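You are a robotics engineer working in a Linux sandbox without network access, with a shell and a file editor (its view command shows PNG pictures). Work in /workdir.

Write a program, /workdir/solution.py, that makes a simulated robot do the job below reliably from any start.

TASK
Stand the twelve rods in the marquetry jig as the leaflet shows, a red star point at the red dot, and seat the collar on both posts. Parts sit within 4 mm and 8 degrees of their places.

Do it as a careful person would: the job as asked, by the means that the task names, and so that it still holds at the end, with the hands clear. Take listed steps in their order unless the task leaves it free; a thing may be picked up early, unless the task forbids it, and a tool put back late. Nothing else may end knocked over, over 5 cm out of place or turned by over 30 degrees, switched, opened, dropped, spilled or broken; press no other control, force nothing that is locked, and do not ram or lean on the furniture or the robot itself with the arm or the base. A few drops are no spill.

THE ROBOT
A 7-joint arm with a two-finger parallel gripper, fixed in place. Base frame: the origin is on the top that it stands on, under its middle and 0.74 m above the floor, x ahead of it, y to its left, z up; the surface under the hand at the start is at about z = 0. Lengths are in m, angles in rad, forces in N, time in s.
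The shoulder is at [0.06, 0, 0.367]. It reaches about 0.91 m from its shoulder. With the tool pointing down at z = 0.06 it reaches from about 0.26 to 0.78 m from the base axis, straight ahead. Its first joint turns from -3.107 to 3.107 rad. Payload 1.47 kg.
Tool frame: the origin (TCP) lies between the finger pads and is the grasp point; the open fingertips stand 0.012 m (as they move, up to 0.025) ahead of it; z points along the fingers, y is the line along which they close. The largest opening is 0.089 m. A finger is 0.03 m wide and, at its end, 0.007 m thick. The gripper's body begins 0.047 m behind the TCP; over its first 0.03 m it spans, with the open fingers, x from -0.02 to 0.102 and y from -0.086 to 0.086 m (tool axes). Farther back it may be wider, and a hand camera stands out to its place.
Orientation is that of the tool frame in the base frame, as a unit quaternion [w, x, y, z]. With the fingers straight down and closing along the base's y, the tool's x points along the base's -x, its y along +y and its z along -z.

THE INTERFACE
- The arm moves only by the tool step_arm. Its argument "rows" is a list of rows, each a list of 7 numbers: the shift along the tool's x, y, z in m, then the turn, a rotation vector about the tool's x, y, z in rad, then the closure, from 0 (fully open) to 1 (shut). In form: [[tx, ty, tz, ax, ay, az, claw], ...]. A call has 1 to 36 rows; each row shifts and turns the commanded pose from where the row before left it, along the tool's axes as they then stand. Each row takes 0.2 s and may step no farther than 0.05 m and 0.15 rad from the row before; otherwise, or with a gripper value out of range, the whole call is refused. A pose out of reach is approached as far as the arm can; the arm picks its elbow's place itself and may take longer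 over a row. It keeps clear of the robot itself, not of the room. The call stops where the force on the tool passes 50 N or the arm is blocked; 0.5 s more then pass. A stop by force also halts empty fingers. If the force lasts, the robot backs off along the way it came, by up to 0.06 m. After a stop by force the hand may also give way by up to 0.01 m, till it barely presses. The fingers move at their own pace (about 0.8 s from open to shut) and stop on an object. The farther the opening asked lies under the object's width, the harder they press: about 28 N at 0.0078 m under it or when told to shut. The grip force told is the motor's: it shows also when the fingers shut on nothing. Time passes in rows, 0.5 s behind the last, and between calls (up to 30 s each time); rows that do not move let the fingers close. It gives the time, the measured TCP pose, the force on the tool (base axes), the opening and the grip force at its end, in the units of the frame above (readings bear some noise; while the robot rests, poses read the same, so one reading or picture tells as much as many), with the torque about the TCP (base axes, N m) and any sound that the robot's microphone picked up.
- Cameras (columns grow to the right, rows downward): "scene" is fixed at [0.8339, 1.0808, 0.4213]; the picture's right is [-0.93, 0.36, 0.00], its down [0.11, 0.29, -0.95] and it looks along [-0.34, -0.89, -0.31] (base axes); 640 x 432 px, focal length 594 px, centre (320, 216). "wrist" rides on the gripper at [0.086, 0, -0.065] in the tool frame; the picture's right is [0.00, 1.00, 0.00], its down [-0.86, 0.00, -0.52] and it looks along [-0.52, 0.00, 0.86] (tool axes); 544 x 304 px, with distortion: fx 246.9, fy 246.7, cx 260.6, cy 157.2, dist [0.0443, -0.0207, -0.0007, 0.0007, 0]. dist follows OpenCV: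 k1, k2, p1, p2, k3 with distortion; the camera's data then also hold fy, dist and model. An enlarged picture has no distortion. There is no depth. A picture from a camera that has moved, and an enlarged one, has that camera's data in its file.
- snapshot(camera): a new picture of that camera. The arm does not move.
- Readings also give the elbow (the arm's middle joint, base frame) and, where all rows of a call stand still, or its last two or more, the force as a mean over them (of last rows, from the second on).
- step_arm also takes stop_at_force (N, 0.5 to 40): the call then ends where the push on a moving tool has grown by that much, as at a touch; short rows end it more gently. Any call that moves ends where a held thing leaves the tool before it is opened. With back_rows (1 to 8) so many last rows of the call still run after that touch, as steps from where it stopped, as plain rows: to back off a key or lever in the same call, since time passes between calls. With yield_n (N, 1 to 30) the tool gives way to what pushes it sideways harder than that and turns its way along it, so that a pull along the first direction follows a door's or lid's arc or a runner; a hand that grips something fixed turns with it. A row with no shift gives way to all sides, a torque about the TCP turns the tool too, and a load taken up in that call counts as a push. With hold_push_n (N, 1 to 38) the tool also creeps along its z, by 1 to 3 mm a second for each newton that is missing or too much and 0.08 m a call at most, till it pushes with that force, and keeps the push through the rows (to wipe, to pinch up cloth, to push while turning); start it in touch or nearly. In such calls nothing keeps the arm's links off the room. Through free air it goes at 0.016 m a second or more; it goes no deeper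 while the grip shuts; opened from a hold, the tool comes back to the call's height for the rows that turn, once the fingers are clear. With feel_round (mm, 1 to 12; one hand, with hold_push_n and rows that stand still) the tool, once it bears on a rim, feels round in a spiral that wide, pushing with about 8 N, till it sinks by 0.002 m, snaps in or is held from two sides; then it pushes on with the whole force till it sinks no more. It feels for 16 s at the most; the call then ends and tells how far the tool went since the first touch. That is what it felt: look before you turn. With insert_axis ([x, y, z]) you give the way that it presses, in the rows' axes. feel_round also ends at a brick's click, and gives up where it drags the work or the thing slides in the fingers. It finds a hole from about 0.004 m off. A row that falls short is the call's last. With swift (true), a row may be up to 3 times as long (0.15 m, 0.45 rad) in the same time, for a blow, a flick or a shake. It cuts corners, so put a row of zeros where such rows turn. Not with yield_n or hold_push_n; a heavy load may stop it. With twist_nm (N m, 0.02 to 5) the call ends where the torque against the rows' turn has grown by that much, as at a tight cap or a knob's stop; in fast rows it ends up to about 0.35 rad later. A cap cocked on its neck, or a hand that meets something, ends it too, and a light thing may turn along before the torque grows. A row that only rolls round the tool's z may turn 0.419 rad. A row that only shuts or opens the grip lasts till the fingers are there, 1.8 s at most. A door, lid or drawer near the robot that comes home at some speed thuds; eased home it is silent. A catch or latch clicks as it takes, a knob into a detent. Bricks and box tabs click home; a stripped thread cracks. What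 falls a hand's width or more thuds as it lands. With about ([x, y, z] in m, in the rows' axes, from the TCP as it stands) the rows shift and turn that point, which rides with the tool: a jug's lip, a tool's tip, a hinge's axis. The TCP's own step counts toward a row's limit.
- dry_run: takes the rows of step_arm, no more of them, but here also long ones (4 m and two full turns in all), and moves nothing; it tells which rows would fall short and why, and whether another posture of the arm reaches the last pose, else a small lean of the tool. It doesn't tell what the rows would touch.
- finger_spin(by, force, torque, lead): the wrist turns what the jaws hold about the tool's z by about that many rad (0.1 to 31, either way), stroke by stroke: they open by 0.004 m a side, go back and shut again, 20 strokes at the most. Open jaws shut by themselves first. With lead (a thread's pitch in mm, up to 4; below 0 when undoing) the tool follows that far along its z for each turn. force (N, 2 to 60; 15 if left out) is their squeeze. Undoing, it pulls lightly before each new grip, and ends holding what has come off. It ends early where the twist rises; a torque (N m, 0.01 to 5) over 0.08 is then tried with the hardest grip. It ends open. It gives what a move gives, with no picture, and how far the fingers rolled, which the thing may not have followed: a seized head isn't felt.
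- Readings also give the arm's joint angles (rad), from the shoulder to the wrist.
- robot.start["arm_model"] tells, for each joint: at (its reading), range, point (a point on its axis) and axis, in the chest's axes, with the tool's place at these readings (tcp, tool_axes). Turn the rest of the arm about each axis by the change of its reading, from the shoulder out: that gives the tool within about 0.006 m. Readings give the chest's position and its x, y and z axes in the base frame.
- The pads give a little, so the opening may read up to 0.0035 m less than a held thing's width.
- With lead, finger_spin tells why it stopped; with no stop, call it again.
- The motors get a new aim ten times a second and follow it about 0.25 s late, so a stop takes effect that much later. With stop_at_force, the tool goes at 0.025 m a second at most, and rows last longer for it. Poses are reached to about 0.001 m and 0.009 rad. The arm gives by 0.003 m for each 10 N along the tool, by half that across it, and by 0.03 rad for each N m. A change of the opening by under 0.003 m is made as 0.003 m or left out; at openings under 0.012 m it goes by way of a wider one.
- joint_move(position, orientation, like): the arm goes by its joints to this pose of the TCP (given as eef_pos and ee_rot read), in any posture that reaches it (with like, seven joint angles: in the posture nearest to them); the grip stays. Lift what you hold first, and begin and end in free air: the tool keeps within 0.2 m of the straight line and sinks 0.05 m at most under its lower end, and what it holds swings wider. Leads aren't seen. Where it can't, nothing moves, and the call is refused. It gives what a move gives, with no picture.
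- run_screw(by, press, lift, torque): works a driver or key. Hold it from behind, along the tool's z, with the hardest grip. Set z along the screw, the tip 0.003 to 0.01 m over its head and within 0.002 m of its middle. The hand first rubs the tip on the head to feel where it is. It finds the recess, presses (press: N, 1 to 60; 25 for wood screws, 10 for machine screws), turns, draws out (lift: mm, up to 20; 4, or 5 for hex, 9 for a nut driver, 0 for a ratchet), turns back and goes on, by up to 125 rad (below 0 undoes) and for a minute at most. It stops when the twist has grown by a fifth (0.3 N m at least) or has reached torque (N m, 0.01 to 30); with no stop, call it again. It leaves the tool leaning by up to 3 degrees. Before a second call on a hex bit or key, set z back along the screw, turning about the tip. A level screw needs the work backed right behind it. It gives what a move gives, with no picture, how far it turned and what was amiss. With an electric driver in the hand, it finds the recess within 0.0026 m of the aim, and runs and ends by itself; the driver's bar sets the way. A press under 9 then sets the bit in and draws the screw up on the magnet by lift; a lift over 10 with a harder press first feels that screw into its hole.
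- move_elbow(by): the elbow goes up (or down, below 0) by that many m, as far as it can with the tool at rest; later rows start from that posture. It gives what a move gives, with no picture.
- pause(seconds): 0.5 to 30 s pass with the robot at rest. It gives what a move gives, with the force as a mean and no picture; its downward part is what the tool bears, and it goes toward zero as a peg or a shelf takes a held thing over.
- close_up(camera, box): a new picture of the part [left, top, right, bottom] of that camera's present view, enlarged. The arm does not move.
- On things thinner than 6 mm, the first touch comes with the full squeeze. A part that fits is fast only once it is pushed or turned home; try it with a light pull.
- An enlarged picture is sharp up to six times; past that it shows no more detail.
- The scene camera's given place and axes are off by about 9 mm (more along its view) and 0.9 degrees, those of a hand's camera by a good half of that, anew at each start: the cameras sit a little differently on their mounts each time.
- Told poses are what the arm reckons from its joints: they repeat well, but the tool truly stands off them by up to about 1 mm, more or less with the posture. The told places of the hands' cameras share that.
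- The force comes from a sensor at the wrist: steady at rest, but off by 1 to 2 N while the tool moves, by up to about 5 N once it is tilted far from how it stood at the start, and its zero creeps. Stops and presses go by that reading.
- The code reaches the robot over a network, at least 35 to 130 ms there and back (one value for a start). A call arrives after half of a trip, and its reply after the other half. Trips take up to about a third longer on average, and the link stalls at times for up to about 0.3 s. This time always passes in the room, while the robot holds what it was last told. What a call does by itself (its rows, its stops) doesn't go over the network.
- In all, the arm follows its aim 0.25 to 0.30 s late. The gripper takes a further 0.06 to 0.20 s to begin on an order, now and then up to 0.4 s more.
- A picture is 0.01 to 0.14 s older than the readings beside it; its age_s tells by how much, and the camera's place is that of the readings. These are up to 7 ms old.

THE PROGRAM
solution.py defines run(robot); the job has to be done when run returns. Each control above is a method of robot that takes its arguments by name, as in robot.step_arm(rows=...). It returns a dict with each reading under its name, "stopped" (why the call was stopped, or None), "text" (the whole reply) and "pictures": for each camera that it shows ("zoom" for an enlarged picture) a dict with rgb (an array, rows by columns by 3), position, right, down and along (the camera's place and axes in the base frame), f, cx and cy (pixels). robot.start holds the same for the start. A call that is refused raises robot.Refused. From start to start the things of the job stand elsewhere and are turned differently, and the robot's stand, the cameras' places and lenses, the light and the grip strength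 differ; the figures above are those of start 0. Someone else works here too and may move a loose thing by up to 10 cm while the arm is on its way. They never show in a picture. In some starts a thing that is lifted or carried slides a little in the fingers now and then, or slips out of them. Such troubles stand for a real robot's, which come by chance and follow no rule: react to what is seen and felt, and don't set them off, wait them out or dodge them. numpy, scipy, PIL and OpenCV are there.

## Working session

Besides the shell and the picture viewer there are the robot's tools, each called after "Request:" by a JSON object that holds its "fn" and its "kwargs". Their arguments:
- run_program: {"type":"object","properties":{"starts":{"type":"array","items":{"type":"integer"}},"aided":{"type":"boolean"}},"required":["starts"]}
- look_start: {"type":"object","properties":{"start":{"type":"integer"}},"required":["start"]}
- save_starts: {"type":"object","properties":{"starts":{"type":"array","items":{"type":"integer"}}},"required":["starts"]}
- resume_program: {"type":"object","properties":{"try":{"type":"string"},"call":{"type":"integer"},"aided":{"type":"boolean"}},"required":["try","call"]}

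Start 0 reads:
time: 0.0
eef_pos: [0.4303, -0.1703, 0.3626]
ee_rot: [0.0, -0.001, 1.0, 0.0]
contact_force: [0.0, 0.0, 0.0]
torque: [0.0, 0.0, 0.0]
finger_gap: 0.0889
finger_force: 0.0
joint angles: [-0.955, -0.26, 0.476, 2.176, 0.126, 1.199, 2.601]
elbow: [0.0621, 0.0382, 0.6621]
chest position: [-0.0, -0.0001, 0.3671]
chest axes: [[1.0, 0.0002, 0.0], [-0.0002, 1.0, 0.0], [0.0, 0.0, 1.0]]
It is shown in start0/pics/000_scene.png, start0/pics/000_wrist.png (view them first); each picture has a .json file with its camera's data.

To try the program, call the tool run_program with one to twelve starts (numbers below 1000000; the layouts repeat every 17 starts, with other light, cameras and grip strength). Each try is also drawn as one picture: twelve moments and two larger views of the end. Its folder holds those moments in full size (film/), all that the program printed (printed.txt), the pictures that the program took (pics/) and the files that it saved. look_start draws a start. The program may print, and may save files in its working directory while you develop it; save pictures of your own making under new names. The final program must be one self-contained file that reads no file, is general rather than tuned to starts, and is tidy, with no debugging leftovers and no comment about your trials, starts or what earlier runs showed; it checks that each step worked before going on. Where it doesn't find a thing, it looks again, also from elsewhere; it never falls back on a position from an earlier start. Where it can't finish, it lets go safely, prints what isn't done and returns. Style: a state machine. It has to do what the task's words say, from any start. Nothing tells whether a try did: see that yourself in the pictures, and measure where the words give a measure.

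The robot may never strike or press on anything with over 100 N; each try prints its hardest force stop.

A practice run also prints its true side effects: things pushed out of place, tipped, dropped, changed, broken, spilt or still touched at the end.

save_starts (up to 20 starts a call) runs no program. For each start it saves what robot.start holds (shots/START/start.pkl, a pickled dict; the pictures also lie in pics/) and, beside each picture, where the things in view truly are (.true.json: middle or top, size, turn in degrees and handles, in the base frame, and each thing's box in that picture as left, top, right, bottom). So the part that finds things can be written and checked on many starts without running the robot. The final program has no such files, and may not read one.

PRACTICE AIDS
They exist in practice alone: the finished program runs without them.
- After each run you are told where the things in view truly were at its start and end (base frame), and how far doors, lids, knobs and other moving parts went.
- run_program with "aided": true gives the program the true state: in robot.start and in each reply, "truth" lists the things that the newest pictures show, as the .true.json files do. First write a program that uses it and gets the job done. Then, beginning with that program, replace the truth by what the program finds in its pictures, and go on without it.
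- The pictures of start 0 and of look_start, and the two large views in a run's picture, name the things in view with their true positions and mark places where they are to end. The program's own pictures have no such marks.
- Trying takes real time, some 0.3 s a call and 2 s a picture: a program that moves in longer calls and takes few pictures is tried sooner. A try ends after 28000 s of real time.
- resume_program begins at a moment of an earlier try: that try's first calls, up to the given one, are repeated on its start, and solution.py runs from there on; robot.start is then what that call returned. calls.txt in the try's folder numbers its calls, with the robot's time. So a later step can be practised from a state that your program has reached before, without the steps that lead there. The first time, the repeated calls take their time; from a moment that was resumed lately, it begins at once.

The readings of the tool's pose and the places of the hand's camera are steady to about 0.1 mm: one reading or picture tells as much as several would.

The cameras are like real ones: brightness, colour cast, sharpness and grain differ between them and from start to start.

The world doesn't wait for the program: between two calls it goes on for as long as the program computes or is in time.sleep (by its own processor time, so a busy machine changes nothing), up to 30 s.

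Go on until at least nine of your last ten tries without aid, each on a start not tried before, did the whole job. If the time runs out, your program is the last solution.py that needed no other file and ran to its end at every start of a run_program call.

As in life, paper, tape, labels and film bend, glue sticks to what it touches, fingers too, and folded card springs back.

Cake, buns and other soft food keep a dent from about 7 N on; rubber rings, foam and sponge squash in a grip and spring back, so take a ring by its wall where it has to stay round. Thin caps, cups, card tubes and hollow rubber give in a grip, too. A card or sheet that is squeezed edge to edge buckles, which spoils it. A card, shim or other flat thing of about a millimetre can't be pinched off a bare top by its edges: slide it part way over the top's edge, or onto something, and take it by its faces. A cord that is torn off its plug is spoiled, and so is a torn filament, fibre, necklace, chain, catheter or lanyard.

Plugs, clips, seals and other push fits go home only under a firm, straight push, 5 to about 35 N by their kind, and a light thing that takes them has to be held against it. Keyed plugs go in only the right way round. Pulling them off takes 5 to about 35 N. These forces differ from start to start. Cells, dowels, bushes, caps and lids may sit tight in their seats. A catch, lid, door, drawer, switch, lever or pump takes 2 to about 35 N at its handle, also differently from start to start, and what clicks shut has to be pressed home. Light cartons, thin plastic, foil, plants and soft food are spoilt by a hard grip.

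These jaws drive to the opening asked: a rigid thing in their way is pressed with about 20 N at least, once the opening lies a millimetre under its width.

```bash
cd /workdir; ls -laR . | head -50; cat start0/pics/*.json; nproc; free -g; python3 -c "import cv2, scipy, numpy; print(cv2.__version__, scipy.__version__, numpy.__version__)"
```

```text
.:
total 16
drwxr-xr-x  4 agent agent 4096 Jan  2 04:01 .
drwxr-xr-x 22 root  root  4096 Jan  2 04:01 ..
drwxr-xr-x  2 agent agent 4096 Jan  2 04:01 pics
drwxr-xr-x  3 agent agent 4096 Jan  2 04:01 start0

./pics:
total 8
drwxr-xr-x 2 agent agent 4096 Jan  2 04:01 .
drwxr-xr-x 4 agent agent 4096 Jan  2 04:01 ..

./start0:
total 12
drwxr-xr-x 3 agent agent 4096 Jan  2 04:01 .
drwxr-xr-x 4 agent agent 4096 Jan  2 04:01 ..
drwxr-xr-x 2 agent agent 4096 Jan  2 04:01 pics

./start0/pics:
total 680
drwxr-xr-x 2 agent agent   4096 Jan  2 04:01 .
drwxr-xr-x 3 agent agent   4096 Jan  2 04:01 ..
-rw-r--r-- 1 agent agent    198 Jan  1  1970 000_scene.json
-rw-r--r-- 1 agent agent 432332 Jan  1  1970 000_scene.png
-rw-r--r-- 1 agent agent    275 Jan  1  1970 000_wrist.json
-rw-r--r-- 1 agent agent 243997 Jan  1  1970 000_wrist.png
{"position": [0.8339, 1.0808, 0.4213], "right": [-0.9343, 0.3565, 0.0], "down": [0.1089, 0.2854, -0.9522], "along": [-0.3394, -0.8896, -0.3055], "f": 593.5, "cx": 320.0, "cy": 216.0, "age_s": 0.041}{"position": [0.3441, -0.1715, 0.4265], "right": [-0.0016, 1.0, -0.0025], "down": [0.8561, 0.0026, 0.517], "along": [0.517, -0.0014, -0.8561], "f": 246.9, "cx": 260.6, "cy": 157.2, "fy": 246.7, "dist": [0.0443, -0.0207, -0.0007, 0.0007, 0], "model": "radial", "age_s": 0.041}2
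               total        used        free      shared  buff/cache   available
Mem:               3           0           3           0           0           3
Swap:              0           0           0
4.12.0 1.16.1 2.3.5
```

View /workdir/start0/pics/000_scene.png

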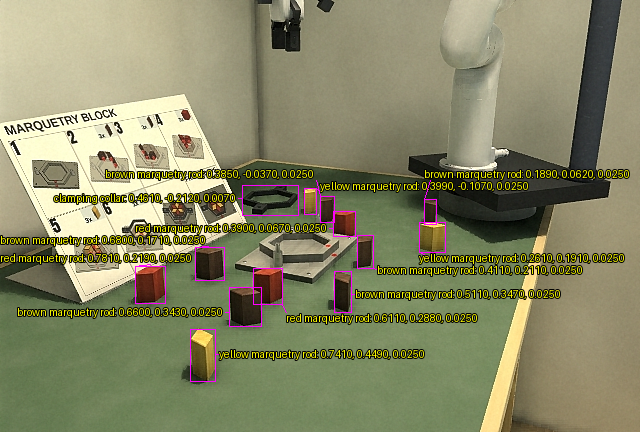

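View /workdir/start0/pics/000_wrist.png

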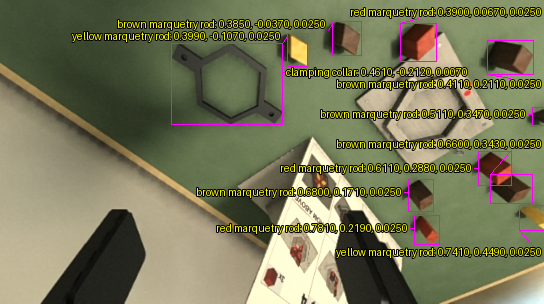

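Request:
{"fn": "save_starts", "kwargs": {"starts": [0,1,2,3,4,5,6,7,8,9,10,11,12,13,14,15,16]}}

```text
shots/0: start.pkl, pics/000_scene.true.json, pics/000_wrist.true.json
shots/1: start.pkl, pics/000_scene.true.json, pics/000_wrist.true.json
shots/2: start.pkl, pics/000_scene.true.json, pics/000_wrist.true.json
shots/3: start.pkl, pics/000_scene.true.json, pics/000_wrist.true.json
shots/4: start.pkl, pics/000_scene.true.json, pics/000_wrist.true.json
shots/5: start.pkl, pics/000_scene.true.json, pics/000_wrist.true.json
shots/6: start.pkl, pics/000_scene.true.json, pics/000_wrist.true.json
shots/7: start.pkl, pics/000_scene.true.json, pics/000_wrist.true.json
shots/8: start.pkl, pics/000_scene.true.json, pics/000_wrist.true.json
shots/9: start.pkl, pics/000_scene.true.json, pics/000_wrist.true.json
shots/10: start.pkl, pics/000_scene.true.json, pics/000_wrist.true.json
shots/11: start.pkl, pics/000_scene.true.json, pics/000_wrist.true.json
shots/12: start.pkl, pics/000_scene.true.json, pics/000_wrist.true.json
shots/13: start.pkl, pics/000_scene.true.json, pics/000_wrist.true.json
shots/14: start.pkl, pics/000_scene.true.json, pics/000_wrist.true.json
shots/15: start.pkl, pics/000_scene.true.json, pics/000_wrist.true.json
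shots/16: start.pkl, pics/000_scene.true.json, pics/000_wrist.true.json
```

```bash
cd /workdir; ls shots/0 shots/0/pics; cat shots/0/pics/000_scene.true.json; echo; cat shots/0/pics/000_wrist.true.json; echo; python3 -c "
import pickle
d=pickle.load(open('shots/0/start.pkl','rb'))
for k,v in d.items():
    if k=='pictures':
        for c,p in v.items():
            print(c,{a:(b if a!='rgb' else b.shape) for a,b in p.items()})
    else: print(k,':',v)
"
```

```text
shots/0:
pics
start.pkl

shots/0/pics:
000_scene.json
000_scene.png
000_scene.true.json
000_wrist.json
000_wrist.png
000_wrist.true.json
{"time_s": 0.0, "things": [{"name": "red marquetry rod", "centre": [0.611, 0.288, 0.025], "size": [0.045, 0.027, 0.05], "yaw": 178.0, "tilt": 0, "foot_top_z": [0.0, 0.05], "box": [253, 268, 282, 304]}, {"name": "yellow marquetry rod", "centre": [0.261, 0.191, 0.025], "size": [0.045, 0.027, 0.05], "yaw": 151.0, "tilt": 0, "foot_top_z": [0.0, 0.05], "box": [419, 222, 445, 252]}, {"name": "red marquetry rod", "centre": [0.781, 0.219, 0.025], "size": [0.045, 0.027, 0.05], "yaw": -160.0, "tilt": 0, "foot_top_z": [0.0, 0.05], "box": [135, 266, 165, 303]}, {"name": "yellow marquetry rod", "centre": [0.741, 0.449, 0.025], "size": [0.045, 0.027, 0.05], "yaw": -90.0, "tilt": 0, "foot_top_z": [0.0, 0.05], "box": [190, 329, 215, 381]}, {"name": "red marquetry rod", "centre": [0.39, 0.067, 0.025], "size": [0.045, 0.027, 0.05], "yaw": -8.0, "tilt": 0, "foot_top_z": [0.0, 0.05], "box": [333, 211, 355, 236]}, {"name": "yellow marquetry rod", "centre": [0.399, -0.107, 0.025], "size": [0.045, 0.027, 0.05], "yaw": -146.0, "tilt": 0, "foot_top_z": [0.0, 0.05], "box": [304, 188, 316, 214]}, {"name": "brown marquetry rod", "centre": [0.511, 0.347, 0.025], "size": [0.045, 0.027, 0.05], "yaw": -91.0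, "tilt": 0, "foot_top_z": [0.0, 0.05], "box": [334, 271, 351, 312]}, {"name": "brown marquetry rod", "centre": [0.68, 0.171, 0.025], "size": [0.045, 0.027, 0.05], "yaw": 169.0, "tilt": 0, "foot_top_z": [0.0, 0.05], "box": [195, 247, 224, 280]}, {"name": "brown marquetry rod", "centre": [0.66, 0.343, 0.025], "size": [0.045, 0.027, 0.05], "yaw": -31.0, "tilt": 0, "foot_top_z": [0.0, 0.05], "box": [229, 287, 261, 326]}, {"name": "brown marquetry rod", "centre": [0.411, 0.211, 0.025], "size": [0.045, 0.027, 0.05], "yaw": -150.0, "tilt": 0, "foot_top_z": [0.0, 0.05], "box": [357, 235, 373, 268]}, {"name": "brown marquetry rod", "centre": [0.189, 0.062, 0.025], "size": [0.045, 0.027, 0.05], "yaw": -92.0, "tilt": 0, "foot_top_z": [0.0, 0.05], "box": [424, 199, 436, 224]}, {"name": "brown marquetry rod", "centre": [0.385, -0.037, 0.025], "size": [0.045, 0.027, 0.05], "yaw": -150.0, "tilt": 0, "foot_top_z": [0.0, 0.05], "box": [320, 196, 334, 222]}, {"name": "clamping collar", "centre": [0.461, -0.212, 0.007], "size": [0.2, 0.116, 0.013], "yaw": -124.0, "tilt": 0, "foot_top_z": [0.0, 0.013], "box": [242, 185, 298, 215]}]}
{"time_s": 0.0, "things": [{"name": "red marquetry rod", "centre": [0.611, 0.288, 0.025], "size": [0.045, 0.027, 0.05], "yaw": 178.0, "tilt": 0, "foot_top_z": [0.0, 0.05], "box": [478, 151, 511, 185]}, {"name": "yellow marquetry rod", "centre": [0.261, 0.191, 0.025], "size": [0.045, 0.027, 0.05], "yaw": 151.0, "tilt": 0, "foot_top_z": [0.0, 0.05]}, {"name": "red marquetry rod", "centre": [0.781, 0.219, 0.025], "size": [0.045, 0.027, 0.05], "yaw": -160.0, "tilt": 0, "foot_top_z": [0.0, 0.05], "box": [414, 215, 439, 244]}, {"name": "yellow marquetry rod", "centre": [0.741, 0.449, 0.025], "size": [0.045, 0.027, 0.05], "yaw": -90.0, "tilt": 0, "foot_top_z": [0.0, 0.05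], "box": [519, 205, 548, 230]}, {"name": "red marquetry rod", "centre": [0.39, 0.067, 0.025], "size": [0.045, 0.027, 0.05], "yaw": -8.0, "tilt": 0, "foot_top_z": [0.0, 0.05], "box": [400, 23, 436, 61]}, {"name": "yellow marquetry rod", "centre": [0.399, -0.107, 0.025], "size": [0.045, 0.027, 0.05], "yaw": -146.0, "tilt": 0, "foot_top_z": [0.0, 0.05], "box": [287, 33, 307, 66]}, {"name": "brown marquetry rod", "centre": [0.511, 0.347, 0.025], "size": [0.045, 0.027, 0.05], "yaw": -91.0, "tilt": 0, "foot_top_z": [0.0, 0.05], "box": [532, 107, 548, 125]}, {"name": "brown marquetry rod", "centre": [0.68, 0.171, 0.025], "size": [0.045, 0.027, 0.05], "yaw": 169.0, "tilt": 0, "foot_top_z": [0.0, 0.05], "box": [408, 179, 433, 211]}, {"name": "brown marquetry rod", "centre": [0.66, 0.343, 0.025], "size": [0.045, 0.027, 0.05], "yaw": -31.0, "tilt": 0, "foot_top_z": [0.0, 0.05], "box": [490, 174, 532, 203]}, {"name": "brown marquetry rod", "centre": [0.411, 0.211, 0.025], "size": [0.045, 0.027, 0.05], "yaw": -150.0, "tilt": 0, "foot_top_z": [0.0, 0.05], "box": [487, 40, 533, 74]}, {"name": "brown marquetry rod", "centre": [0.189, 0.062, 0.025], "size": [0.045, 0.027, 0.05], "yaw": -92.0, "tilt": 0, "foot_top_z": [0.0, 0.05]}, {"name": "brown marquetry rod", "centre": [0.385, -0.037, 0.025], "size": [0.045, 0.027, 0.05], "yaw": -150.0, "tilt": 0, "foot_top_z": [0.0, 0.05], "box": [332, 21, 361, 55]}, {"name": "clamping collar", "centre": [0.461, -0.212, 0.007], "size": [0.2, 0.116, 0.013], "yaw": -124.0, "tilt": 0, "foot_top_z": [0.0, 0.013], "box": [171, 43, 282, 124]}]}
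stopped : None
text : time: 0.0
eef_pos: [0.4303, -0.1703, 0.3626]
ee_rot: [0.0, -0.001, 1.0, 0.0]
contact_force: [0.0, 0.0, 0.0]
torque: [0.0, 0.0, 0.0]
finger_gap: 0.0889
finger_force: 0.0
joint angles: [-0.955, -0.26, 0.476, 2.176, 0.126, 1.199, 2.601]
elbow: [0.0621, 0.0382, 0.6621]
chest position: [-0.0, -0.0001, 0.3671]
chest axes: [[1.0, 0.0002, 0.0], [-0.0002, 1.0, 0.0], [0.0, 0.0, 1.0]]
time : 0.0
eef_pos : [0.4303, -0.1703, 0.3626]
ee_rot : [0.0, -0.001, 1.0, 0.0]
contact_force : [0.0, 0.0, 0.0]
torque : [0.0, 0.0, 0.0]
finger_gap : 0.0889
finger_force : 0.0
joint angles : [-0.955, -0.26, 0.476, 2.176, 0.126, 1.199, 2.601]
elbow : [0.0621, 0.0382, 0.6621]
chest position : [-0.0, -0.0001, 0.3671]
chest axes : [[1.0, 0.0002, 0.0], [-0.0002, 1.0, 0.0], [0.0, 0.0, 1.0]]
scene {'position': array([0.8339, 1.0808, 0.4213]), 'right': array([-0.9343,  0.3565,  0.    ]), 'down': array([ 0.1089,  0.2854, -0.9522]), 'along': array([-0.3394, -0.8896, -0.3055]), 'f': 593.5, 'cx': 320.0, 'cy': 216.0, 'age_s': 0.041, 'rgb': (432, 640, 3)}
wrist {'position': array([ 0.3441, -0.1715,  0.4265]), 'right': array([-0.0016,  1.    , -0.0025]), 'down': array([0.8561, 0.0026, 0.517 ]), 'along': array([ 0.517 , -0.0014, -0.8561]), 'f': 246.9, 'cx': 260.6, 'cy': 157.2, 'fy': 246.7, 'dist': array([ 0.0443, -0.0207, -0.0007,  0.0007,  0.    ]), 'model': 'radial', 'age_s': 0.041, 'rgb': (304, 544, 3)}
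arm_model : {'at': [-0.95452, -0.25918, 0.4756, 2.17677, 0.12601, 1.19904, 2.60089], 'range': [[-3.05433, 3.05433], [-2.02458, 2.05949], [-3.05433, 3.05433], [-0.05236, 3.15905], [-3.05433, 3.05433], [-1.65806, 3.10669], [-3.05433, 3.05433]], 'point': [[0.06, 0.0, 0.0], [0.06, 0.0, 0.0], [0.0166, 0.0613, 0.2832], [0.0623, 0.0384, 0.2952], [0.3652, -0.1313, 0.2425], [0.3652, -0.1313, 0.2425], [0.4304, -0.1703, 0.1455]], 'axis': [[0.0, 0.0, 1.0], [0.816, 0.578, 0.0], [-0.1481, 0.2092, 0.9666], [0.4697, 0.875, -0.1174], [0.7998, -0.478, -0.3632], [0.5129, 0.8584, -0.0003], [-0.0001, -0.0004, -1.0]], 'slides': [False, False, False, False, False, False, False], 'tcp': [0.4304, -0.1704, -0.0043], 'tool_axes': [[-1.0, -0.0021, 0.0001], [-0.0021, 1.0, -0.0003], [-0.0001, -0.0004, -1.0]]}
```

View /workdir/shots/0/pics/000_scene.png

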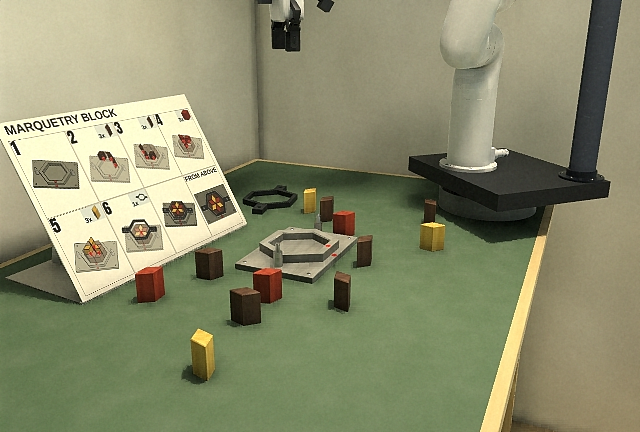

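```bash
cd /workdir; mkdir -p dev; python3 -c "
import cv2, numpy as np
for name,rng in (('a',range(0,6)),('b',range(6,12)),('c',range(11,17))):
    ims=[cv2.imread(f'shots/{i}/pics/000_scene.png') for i in rng]
    for i,im in zip(rng,ims): cv2.putText(im,str(i),(5,25),0,0.9,(0,0,255),2)
    cv2.imwrite(f'dev/scene_{name}.png',np.vstack([np.hstack(ims[0:2]),np.hstack(ims[2:4]),np.hstack(ims[4:6])]))
ims=[cv2.imread(f'shots/{i}/pics/000_wrist.png') for i in range(17)]
for i,im in enumerate(ims): cv2.putText(im,str(i),(5,25),0,0.9,(0,0,255),2)
ims.append(ims[0]*0)
cv2.imwrite('dev/wrist_all.png',np.vstack([np.hstack(ims[i:i+3]) for i in range(0,18,3)]))
"
```

```text
(no output)
```

View /workdir/dev/scene_a.png

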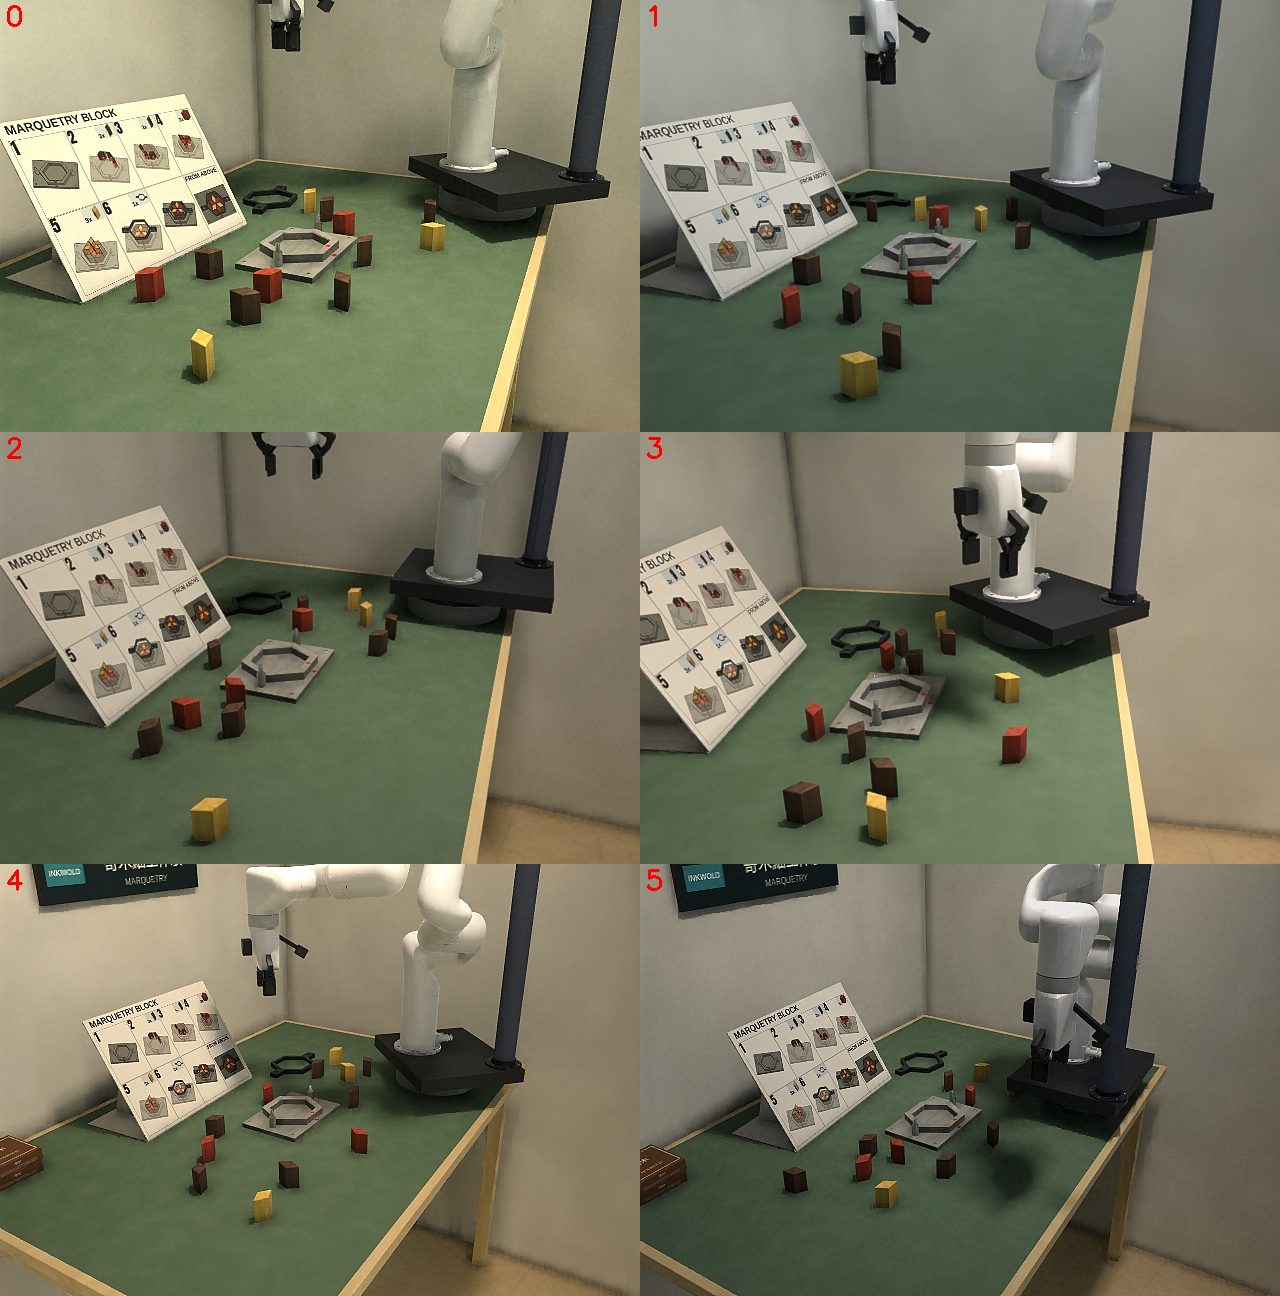

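View /workdir/dev/wrist_all.png

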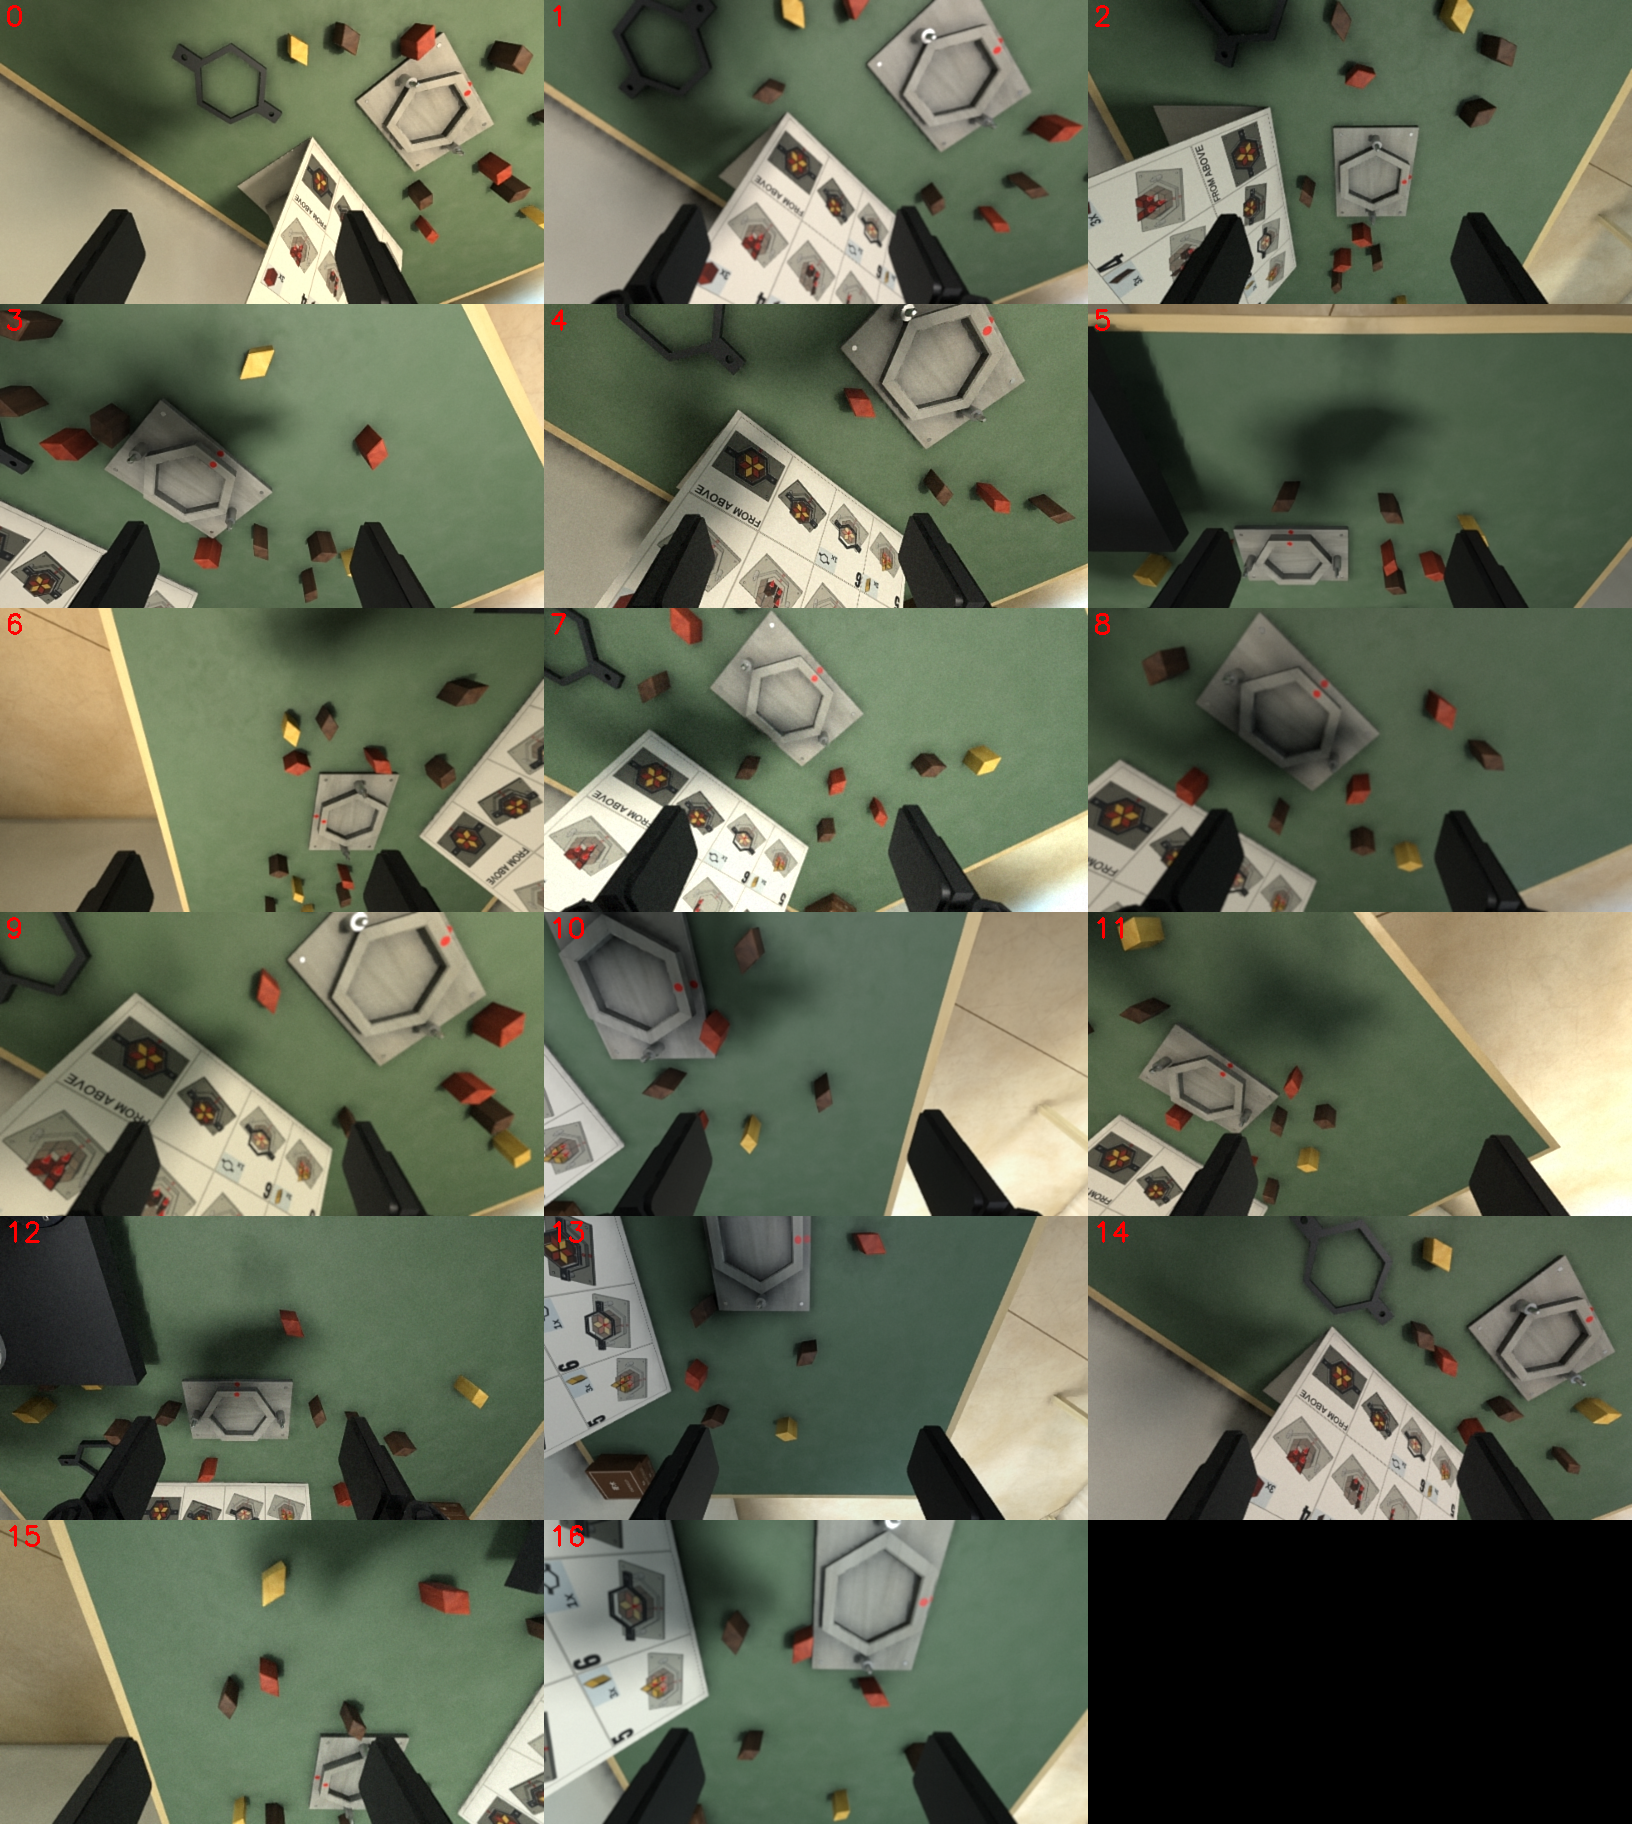

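```bash
cd /workdir; cat > dev/tab.py <<'E'
import json,pickle,numpy as np
for i in range(17):
    d=pickle.load(open(f'shots/{i}/start.pkl','rb'))
    t=json.load(open(f'shots/{i}/pics/000_scene.true.json'))['things']
    w=json.load(open(f'shots/{i}/pics/000_wrist.true.json'))['things']
    p=d['pictures']
    print(i,'eef',d['eef_pos'],'rot',np.round(d['ee_rot'],2),'scene',p['scene']['position'],p['scene']['f'],'wf',p['wrist']['f'],p['wrist']['cx'],p['wrist']['cy'],len(t),len(w))
    print('   ',' '.join(f"{x['name'][0]}({x['centre'][0]:.2f},{x['centre'][1]:.2f},{np.hypot(*x['centre'][:2]):.2f})" for x in t), set((tuple(x['size']),x['centre'][2]) for x in t))
E
python3 dev/tab.py
cat > solution.py <<'E'
def run(robot):
    robot.close_up(camera="scene", box=[0, 90, 130, 210])
    robot.close_up(camera="scene", box=[110, 90, 240, 190])
    robot.close_up(camera="scene", box=[40, 190, 170, 290])
    robot.close_up(camera="scene", box=[140, 160, 260, 250])
    robot.close_up(camera="scene", box=[230, 200, 370, 290])
    r = robot.close_up(camera="wrist", box=[350, 25, 500, 175])
    print({k: (v if k != 'rgb' else v.shape) for k, v in r['pictures']['zoom'].items()})
    print(r['text'])
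    robot.close_up(camera="wrist", box=[165, 35, 290, 130])
    robot.close_up(camera="wrist", box=[280, 140, 370, 230])
E
```

```text
0 eef [0.4303, -0.1703, 0.3626] rot [ 0. -0.  1.  0.] scene [0.8339 1.0808 0.4213] 593.5 wf 246.9 260.6 157.2 13 13
    r(0.61,0.29,0.68) y(0.26,0.19,0.32) r(0.78,0.22,0.81) y(0.74,0.45,0.87) r(0.39,0.07,0.40) y(0.40,-0.11,0.41) b(0.51,0.35,0.62) b(0.68,0.17,0.70) b(0.66,0.34,0.74) b(0.41,0.21,0.46) b(0.19,0.06,0.20) b(0.39,-0.04,0.39) c(0.46,-0.21,0.51) {((0.2, 0.116, 0.013), 0.007), ((0.045, 0.027, 0.05), 0.025)}
1 eef [0.4349, -0.1573, 0.3227] rot [0. 0. 1. 0.] scene [0.8172 1.0379 0.4185] 593.5 wf 246.9 260.6 157.2 14 14
    r(0.51,0.23,0.56) y(0.26,-0.05,0.26) r(0.70,0.21,0.74) y(0.67,0.44,0.80) r(0.33,-0.09,0.35) y(0.35,-0.17,0.39) b(0.62,0.24,0.67) b(0.66,0.09,0.66) b(0.61,0.39,0.72) b(0.23,0.09,0.25) b(0.16,-0.08,0.18) b(0.45,-0.21,0.50) c(0.40,-0.36,0.54) l(0.71,-0.11,0.72) {((0.42, 0.193, 0.265), 0.133), ((0.2, 0.116, 0.013), 0.007), ((0.045, 0.027, 0.05), 0.025)}
2 eef [0.2536, -0.3119, 0.3436] rot [0. 0. 1. 0.] scene [1.3677 0.1423 0.5409] 578.7 wf 246.9 260.6 157.2 14 14
    r(0.59,-0.29,0.66) y(0.18,-0.17,0.25) r(0.68,-0.33,0.75) y(0.88,-0.17,0.90) r(0.25,-0.30,0.39) y(0.09,-0.23,0.24) b(0.67,-0.25,0.72) b(0.47,-0.39,0.62) b(0.76,-0.34,0.83) b(0.31,-0.11,0.33) b(0.22,-0.10,0.24) b(0.18,-0.32,0.37) c(0.15,-0.46,0.48) l(0.52,-0.54,0.75) {((0.42, 0.193, 0.265), 0.133), ((0.2, 0.116, 0.013), 0.007), ((0.045, 0.027, 0.05), 0.025)}
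3 eef [0.3021, 0.2363, 0.26] rot [0. 0. 1. 0.] scene [0.8492 0.956  0.4931] 593.5 wf 246.9 260.6 157.2 13 13
    r(0.37,0.39,0.53) y(0.26,0.23,0.35) r(0.58,0.14,0.60) y(0.61,0.41,0.74) r(0.36,-0.01,0.36) y(0.18,-0.11,0.21) b(0.56,0.34,0.66) b(0.55,0.24,0.60) b(0.67,0.33,0.75) b(0.34,0.05,0.34) b(0.23,-0.01,0.23) b(0.31,-0.06,0.31) c(0.34,-0.18,0.39) {((0.2, 0.116, 0.013), 0.007), ((0.045, 0.027, 0.05), 0.025)}
4 eef [0.4615, -0.0431, 0.288] rot [ 0. -0.  1.  0.] scene [0.6781 1.4224 0.6632] 593.5 wf 246.9 260.6 157.2 14 14
    r(0.33,0.33,0.46) y(0.24,-0.05,0.25) r(0.65,0.28,0.71) y(0.57,0.52,0.77) r(0.48,0.03,0.48) y(0.24,-0.18,0.30) b(0.50,0.42,0.66) b(0.63,0.18,0.65) b(0.67,0.39,0.78) b(0.27,0.11,0.29) b(0.17,-0.08,0.19) b(0.32,-0.10,0.33) c(0.37,-0.20,0.42) l(0.71,-0.05,0.71) {((0.42, 0.193, 0.265), 0.133), ((0.2, 0.116, 0.013), 0.007), ((0.045, 0.027, 0.05), 0.025)}
5 eef [-0.0628, 0.4537, 0.2758] rot [ 0.  0.  1. -0.] scene [-0.4205  1.4068  0.7288] 593.5 wf 246.9 260.6 157.2 12 12
    r(0.24,0.53,0.58) y(0.17,0.11,0.21) r(0.27,0.62,0.67) y(0.17,0.67,0.69) r(0.24,0.22,0.32) y(0.28,0.08,0.29) b(0.12,0.52,0.54) b(0.31,0.55,0.63) b(0.36,0.73,0.81) b(0.10,0.36,0.37) b(0.34,0.17,0.38) c(0.49,0.07,0.49) {((0.2, 0.116, 0.013), 0.007), ((0.045, 0.027, 0.05), 0.025)}
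6 eef [0.2288, -0.3763, 0.3526] rot [0. 0. 1. 0.] scene [ 1.0341 -0.9791  0.4848] 552.7 wf 246.9 260.6 157.2 13 13
    r(0.36,-0.31,0.48) y(0.73,-0.28,0.78) r(0.36,-0.17,0.39) y(0.30,-0.32,0.44) r(0.68,-0.17,0.70) y(0.85,-0.24,0.89) b(0.29,-0.27,0.39) b(0.38,-0.05,0.38) b(0.24,-0.07,0.25) b(0.64,-0.33,0.72) b(0.82,-0.34,0.89) b(0.75,-0.16,0.77) c(0.76,-0.03,0.76) {((0.2, 0.116, 0.013), 0.007), ((0.045, 0.027, 0.05), 0.025)}
7 eef [0.4653, 0.1479, 0.3503] rot [0. 0. 1. 0.] scene [0.7259 1.0404 0.4721] 593.5 wf 246.9 260.6 157.2 14 14
    r(0.66,0.22,0.69) y(0.27,0.02,0.27) r(0.73,0.31,0.80) y(0.61,0.48,0.77) r(0.40,-0.00,0.40) y(0.24,-0.09,0.26) b(0.62,0.39,0.73) b(0.62,0.05,0.63) b(0.79,0.20,0.81) b(0.36,0.07,0.37) b(0.31,-0.01,0.31) b(0.48,-0.07,0.49) c(0.42,-0.21,0.47) l(0.78,-0.05,0.78) {((0.42, 0.193, 0.265), 0.133), ((0.2, 0.116, 0.013), 0.007), ((0.045, 0.027, 0.05), 0.025)}
8 eef [0.3933, 0.1374, 0.2765] rot [ 0. -0.  1. -0.] scene [0.805  0.9405 0.4528] 593.5 wf 246.9 260.6 157.2 13 13
    r(0.41,0.26,0.49) y(0.26,-0.04,0.26) r(0.55,0.16,0.57) y(0.70,0.26,0.75) r(0.54,-0.10,0.55) y(0.22,-0.23,0.32) b(0.48,0.34,0.59) b(0.60,0.02,0.61) b(0.66,0.17,0.68) b(0.36,-0.08,0.37) b(0.19,-0.16,0.25) b(0.28,-0.12,0.31) c(0.36,-0.33,0.49) {((0.2, 0.116, 0.013), 0.007), ((0.045, 0.027, 0.05), 0.025)}
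9 eef [0.4612, 0.038, 0.2624] rot [0. 0. 1. 0.] scene [0.8226 1.1559 0.4718] 593.5 wf 246.9 260.6 157.2 14 14
    r(0.49,0.35,0.60) y(0.26,0.12,0.29) r(0.59,0.35,0.69) y(0.72,0.48,0.87) r(0.45,0.05,0.45) y(0.18,-0.02,0.18) b(0.42,0.44,0.61) b(0.67,0.19,0.69) b(0.64,0.41,0.76) b(0.34,0.09,0.36) b(0.17,0.17,0.24) b(0.32,-0.06,0.32) c(0.39,-0.23,0.45) l(0.67,-0.04,0.67) {((0.42, 0.193, 0.265), 0.133), ((0.2, 0.116, 0.013), 0.007), ((0.045, 0.027, 0.05), 0.025)}
10 eef [0.4628, -0.0077, 0.2675] rot [0. 0. 1. 0.] scene [1.5449 0.6516 0.392 ] 593.5 wf 246.9 260.6 157.2 13 13
    r(0.51,-0.13,0.52) y(0.26,-0.05,0.27) r(0.68,-0.19,0.71) y(0.69,-0.10,0.70) r(0.27,-0.21,0.34) y(0.07,-0.15,0.17) b(0.61,0.02,0.61) b(0.59,-0.22,0.63) b(0.81,-0.27,0.85) b(0.41,-0.07,0.42) b(0.16,-0.10,0.19) b(0.17,-0.20,0.26) c(0.15,-0.35,0.38) {((0.2, 0.116, 0.013), 0.007), ((0.045, 0.027, 0.05), 0.025)}
11 eef [0.3112, 0.4016, 0.3472] rot [0. 0. 1. 0.] scene [0.6672 1.3296 0.5471] 593.5 wf 246.9 260.6 157.2 13 13
    r(0.48,0.29,0.57) y(0.25,0.12,0.28) r(0.72,0.16,0.74) y(0.69,0.31,0.76) r(0.56,0.06,0.56) y(0.25,-0.14,0.29) b(0.56,0.35,0.66) b(0.58,0.25,0.63) b(0.81,0.20,0.84) b(0.35,0.08,0.36) b(0.20,-0.02,0.20) b(0.38,-0.05,0.38) c(0.38,-0.20,0.43) {((0.2, 0.116, 0.013), 0.007), ((0.045, 0.027, 0.05), 0.025)}
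12 eef [0.0269, 0.3898, 0.3238] rot [0. 0. 1. 0.] scene [-0.0083  1.2674  0.5527] 555.7 wf 246.9 260.6 157.2 13 13
    r(0.07,0.44,0.45) y(0.17,0.10,0.20) r(0.51,0.60,0.79) y(0.20,0.77,0.80) r(0.42,0.27,0.50) y(0.25,-0.04,0.25) b(0.28,0.59,0.65) b(0.25,0.50,0.56) b(0.34,0.69,0.76) b(0.25,0.21,0.33) b(0.17,0.03,0.18) b(0.30,0.11,0.32) c(0.41,0.03,0.41) {((0.2, 0.116, 0.013), 0.007), ((0.045, 0.027, 0.05), 0.025)}
13 eef [0.4146, -0.1941, 0.3511] rot [0. 0. 1. 0.] scene [ 1.2819 -0.1013  0.3454] 593.5 wf 246.9 260.6 157.2 14 14
    r(0.35,-0.11,0.37) y(0.20,-0.12,0.23) r(0.57,-0.40,0.70) y(0.71,-0.23,0.75) r(0.30,-0.36,0.47) y(0.11,-0.27,0.29) b(0.52,-0.19,0.56) b(0.45,-0.36,0.58) b(0.67,-0.38,0.77) b(0.20,-0.24,0.32) b(0.00,-0.21,0.21) b(0.19,-0.40,0.44) c(0.03,-0.42,0.42) l(0.41,-0.56,0.69) {((0.42, 0.193, 0.265), 0.133), ((0.2, 0.116, 0.013), 0.007), ((0.045, 0.027, 0.05), 0.025)}
14 eef [0.425, -0.1841, 0.3374] rot [0. 0. 1. 0.] scene [0.424  1.0654 0.487 ] 593.5 wf 246.9 260.6 157.2 14 14
    r(0.46,0.33,0.56) y(0.29,-0.04,0.30) r(0.70,0.06,0.70) y(0.64,0.27,0.70) r(0.54,-0.03,0.54) y(0.37,-0.07,0.38) b(0.55,0.38,0.67) b(0.64,0.10,0.65) b(0.78,0.27,0.82) b(0.30,0.16,0.34) b(0.22,-0.07,0.23) b(0.49,-0.07,0.50) c(0.40,-0.19,0.44) l(0.70,-0.14,0.72) {((0.42, 0.193, 0.265), 0.133), ((0.2, 0.116, 0.013), 0.007), ((0.045, 0.027, 0.05), 0.025)}
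15 eef [0.169, -0.3653, 0.2644] rot [0. 0. 1. 0.] scene [-0.7612 -1.3178  0.8368] 593.5 wf 246.9 260.6 157.2 13 13
    r(0.27,-0.35,0.44) y(0.60,-0.41,0.72) r(0.16,-0.15,0.22) y(0.14,-0.35,0.38) r(0.55,-0.05,0.55) y(0.84,-0.24,0.87) b(0.30,-0.41,0.51) b(0.34,-0.22,0.41) b(0.20,0.00,0.20) b(0.61,-0.33,0.70) b(0.77,-0.22,0.80) b(0.65,-0.18,0.68) c(0.78,-0.01,0.78) {((0.2, 0.116, 0.013), 0.007), ((0.045, 0.027, 0.05), 0.025)}
16 eef [0.3512, -0.3509, 0.2764] rot [0. 0. 1. 0.] scene [1.1118 0.4093 0.4831] 593.5 wf 246.9 260.6 157.2 14 14
    r(0.48,-0.25,0.54) y(0.24,-0.02,0.24) r(0.41,-0.35,0.54) y(0.78,-0.27,0.82) r(0.23,-0.37,0.43) y(0.01,-0.22,0.22) b(0.63,-0.14,0.64) b(0.39,-0.44,0.59) b(0.60,-0.44,0.75) b(0.22,-0.11,0.24) b(0.14,-0.23,0.27) b(0.09,-0.28,0.30) c(0.05,-0.42,0.42) l(0.30,-0.60,0.67) {((0.42, 0.193, 0.265), 0.133), ((0.2, 0.116, 0.013), 0.007), ((0.045, 0.027, 0.05), 0.025)}
```

Request:
{"fn": "run_program", "kwargs": {"starts": [0], "aided": true}}

```text
start 0: the program ran to its end; ended at 1 s after 8 calls; force stops 0; side effects: none; picture: runs/002_start0/film.png
truly, at the start (base frame, m): red marquetry rod middle [0.611, 0.288, 0.025], turned 178.0 degrees; yellow marquetry rod middle [0.261, 0.191, 0.025], turned 151.0 degrees; red marquetry rod middle [0.781, 0.219, 0.025], turned -160.0 degrees; yellow marquetry rod middle [0.741, 0.449, 0.025], turned -90.0 degrees; red marquetry rod middle [0.39, 0.067, 0.025], turned -8.0 degrees; yellow marquetry rod middle [0.399, -0.107, 0.025], turned -146.0 degrees; brown marquetry rod middle [0.511, 0.347, 0.025], turned -91.0 degrees; brown marquetry rod middle [0.68, 0.171, 0.025], turned 169.0 degrees; brown marquetry rod middle [0.66, 0.343, 0.025], turned -31.0 degrees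; brown marquetry rod middle [0.411, 0.211, 0.025], turned -150.0 degrees; brown marquetry rod middle [0.189, 0.062, 0.025], turned -92.0 degrees; brown marquetry rod middle [0.385, -0.037, 0.025], turned -150.0 degrees; clamping collar middle [0.461, -0.212, 0.007], turned -124.0 degrees
truly, at the end (base frame, m): red marquetry rod middle [0.611, 0.288, 0.025], turned 178.0 degrees; yellow marquetry rod middle [0.261, 0.191, 0.025], turned 151.0 degrees; red marquetry rod middle [0.781, 0.219, 0.025], turned -160.0 degrees; yellow marquetry rod middle [0.741, 0.449, 0.025], turned -90.0 degrees; red marquetry rod middle [0.39, 0.067, 0.025], turned -8.0 degrees; yellow marquetry rod middle [0.399, -0.107, 0.025], turned -146.0 degrees; brown marquetry rod middle [0.511, 0.347, 0.025], turned -91.0 degrees; brown marquetry rod middle [0.68, 0.171, 0.025], turned 169.0 degrees; brown marquetry rod middle [0.66, 0.343, 0.025], turned -31.0 degrees; brown marquetry rod middle [0.411, 0.211, 0.025], turned -150.0 degrees; brown marquetry rod middle [0.189, 0.062, 0.025], turned -92.0 degrees; brown marquetry rod middle [0.385, -0.037, 0.025], turned -150.0 degrees; clamping collar middle [0.461, -0.212, 0.007], turned -124.0 degrees
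{'position': array([ 0.3441, -0.1716,  0.4266]), 'right': array([-0.0014,  1.    , -0.0027]), 'down': array([0.8561, 0.0025, 0.5169]), 'along': array([ 0.5169, -0.0016, -0.8561]), 'f': 512.6, 'cx': -39.0, 'cy': 270.2, 'age_s': 0.016, 'rgb': (307, 544, 3)}
2.08 times; it has an f, cx and cy of its own
```

```bash
cd /workdir; ls -R runs/002_start0 | head -60; cat runs/002_start0/calls.txt; python3 -c "
import cv2,glob,numpy as np
fs=sorted(glob.glob('runs/002_start0/pics/*zoom.png'))
ims=[cv2.imread(f) for f in fs]
print([i.shape for i in ims])
ims=[cv2.copyMakeBorder(i,0,432-i.shape[0],0,640-i.shape[1],0) for i in ims]
cv2.imwrite('dev/z.png',np.vstack([np.hstack(ims[i:i+2]) for i in range(0,8,2)]))
"
```

```text
runs/002_start0:
calls.txt
film
film.png
pics
printed.txt
solution.py

runs/002_start0/film:
00_0s.png
01_0s.png
02_0s.png
03_0s.png
04_0s.png
05_0s.png
06_1s.png
07_1s.png
08_1s.png
09_1s.png
10_1s.png
11_1s.png

runs/002_start0/pics:
000_scene.json
000_scene.png
000_wrist.json
000_wrist.png
001_zoom.json
001_zoom.png
002_zoom.json
002_zoom.png
003_zoom.json
003_zoom.png
004_zoom.json
004_zoom.png
005_zoom.json
005_zoom.png
006_zoom.json
006_zoom.png
007_zoom.json
007_zoom.png
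008_zoom.json
008_zoom.png
1 0.1 s close_up
2 0.1 s close_up
3 0.2 s close_up
4 0.3 s close_up
5 0.4 s close_up
6 0.4 s close_up
7 0.5 s close_up
8 0.6 s close_up
[(432, 640, 3), (432, 640, 3), (432, 640, 3), (432, 640, 3), (432, 640, 3), (307, 544, 3), (307, 544, 3), (307, 544, 3)]
```

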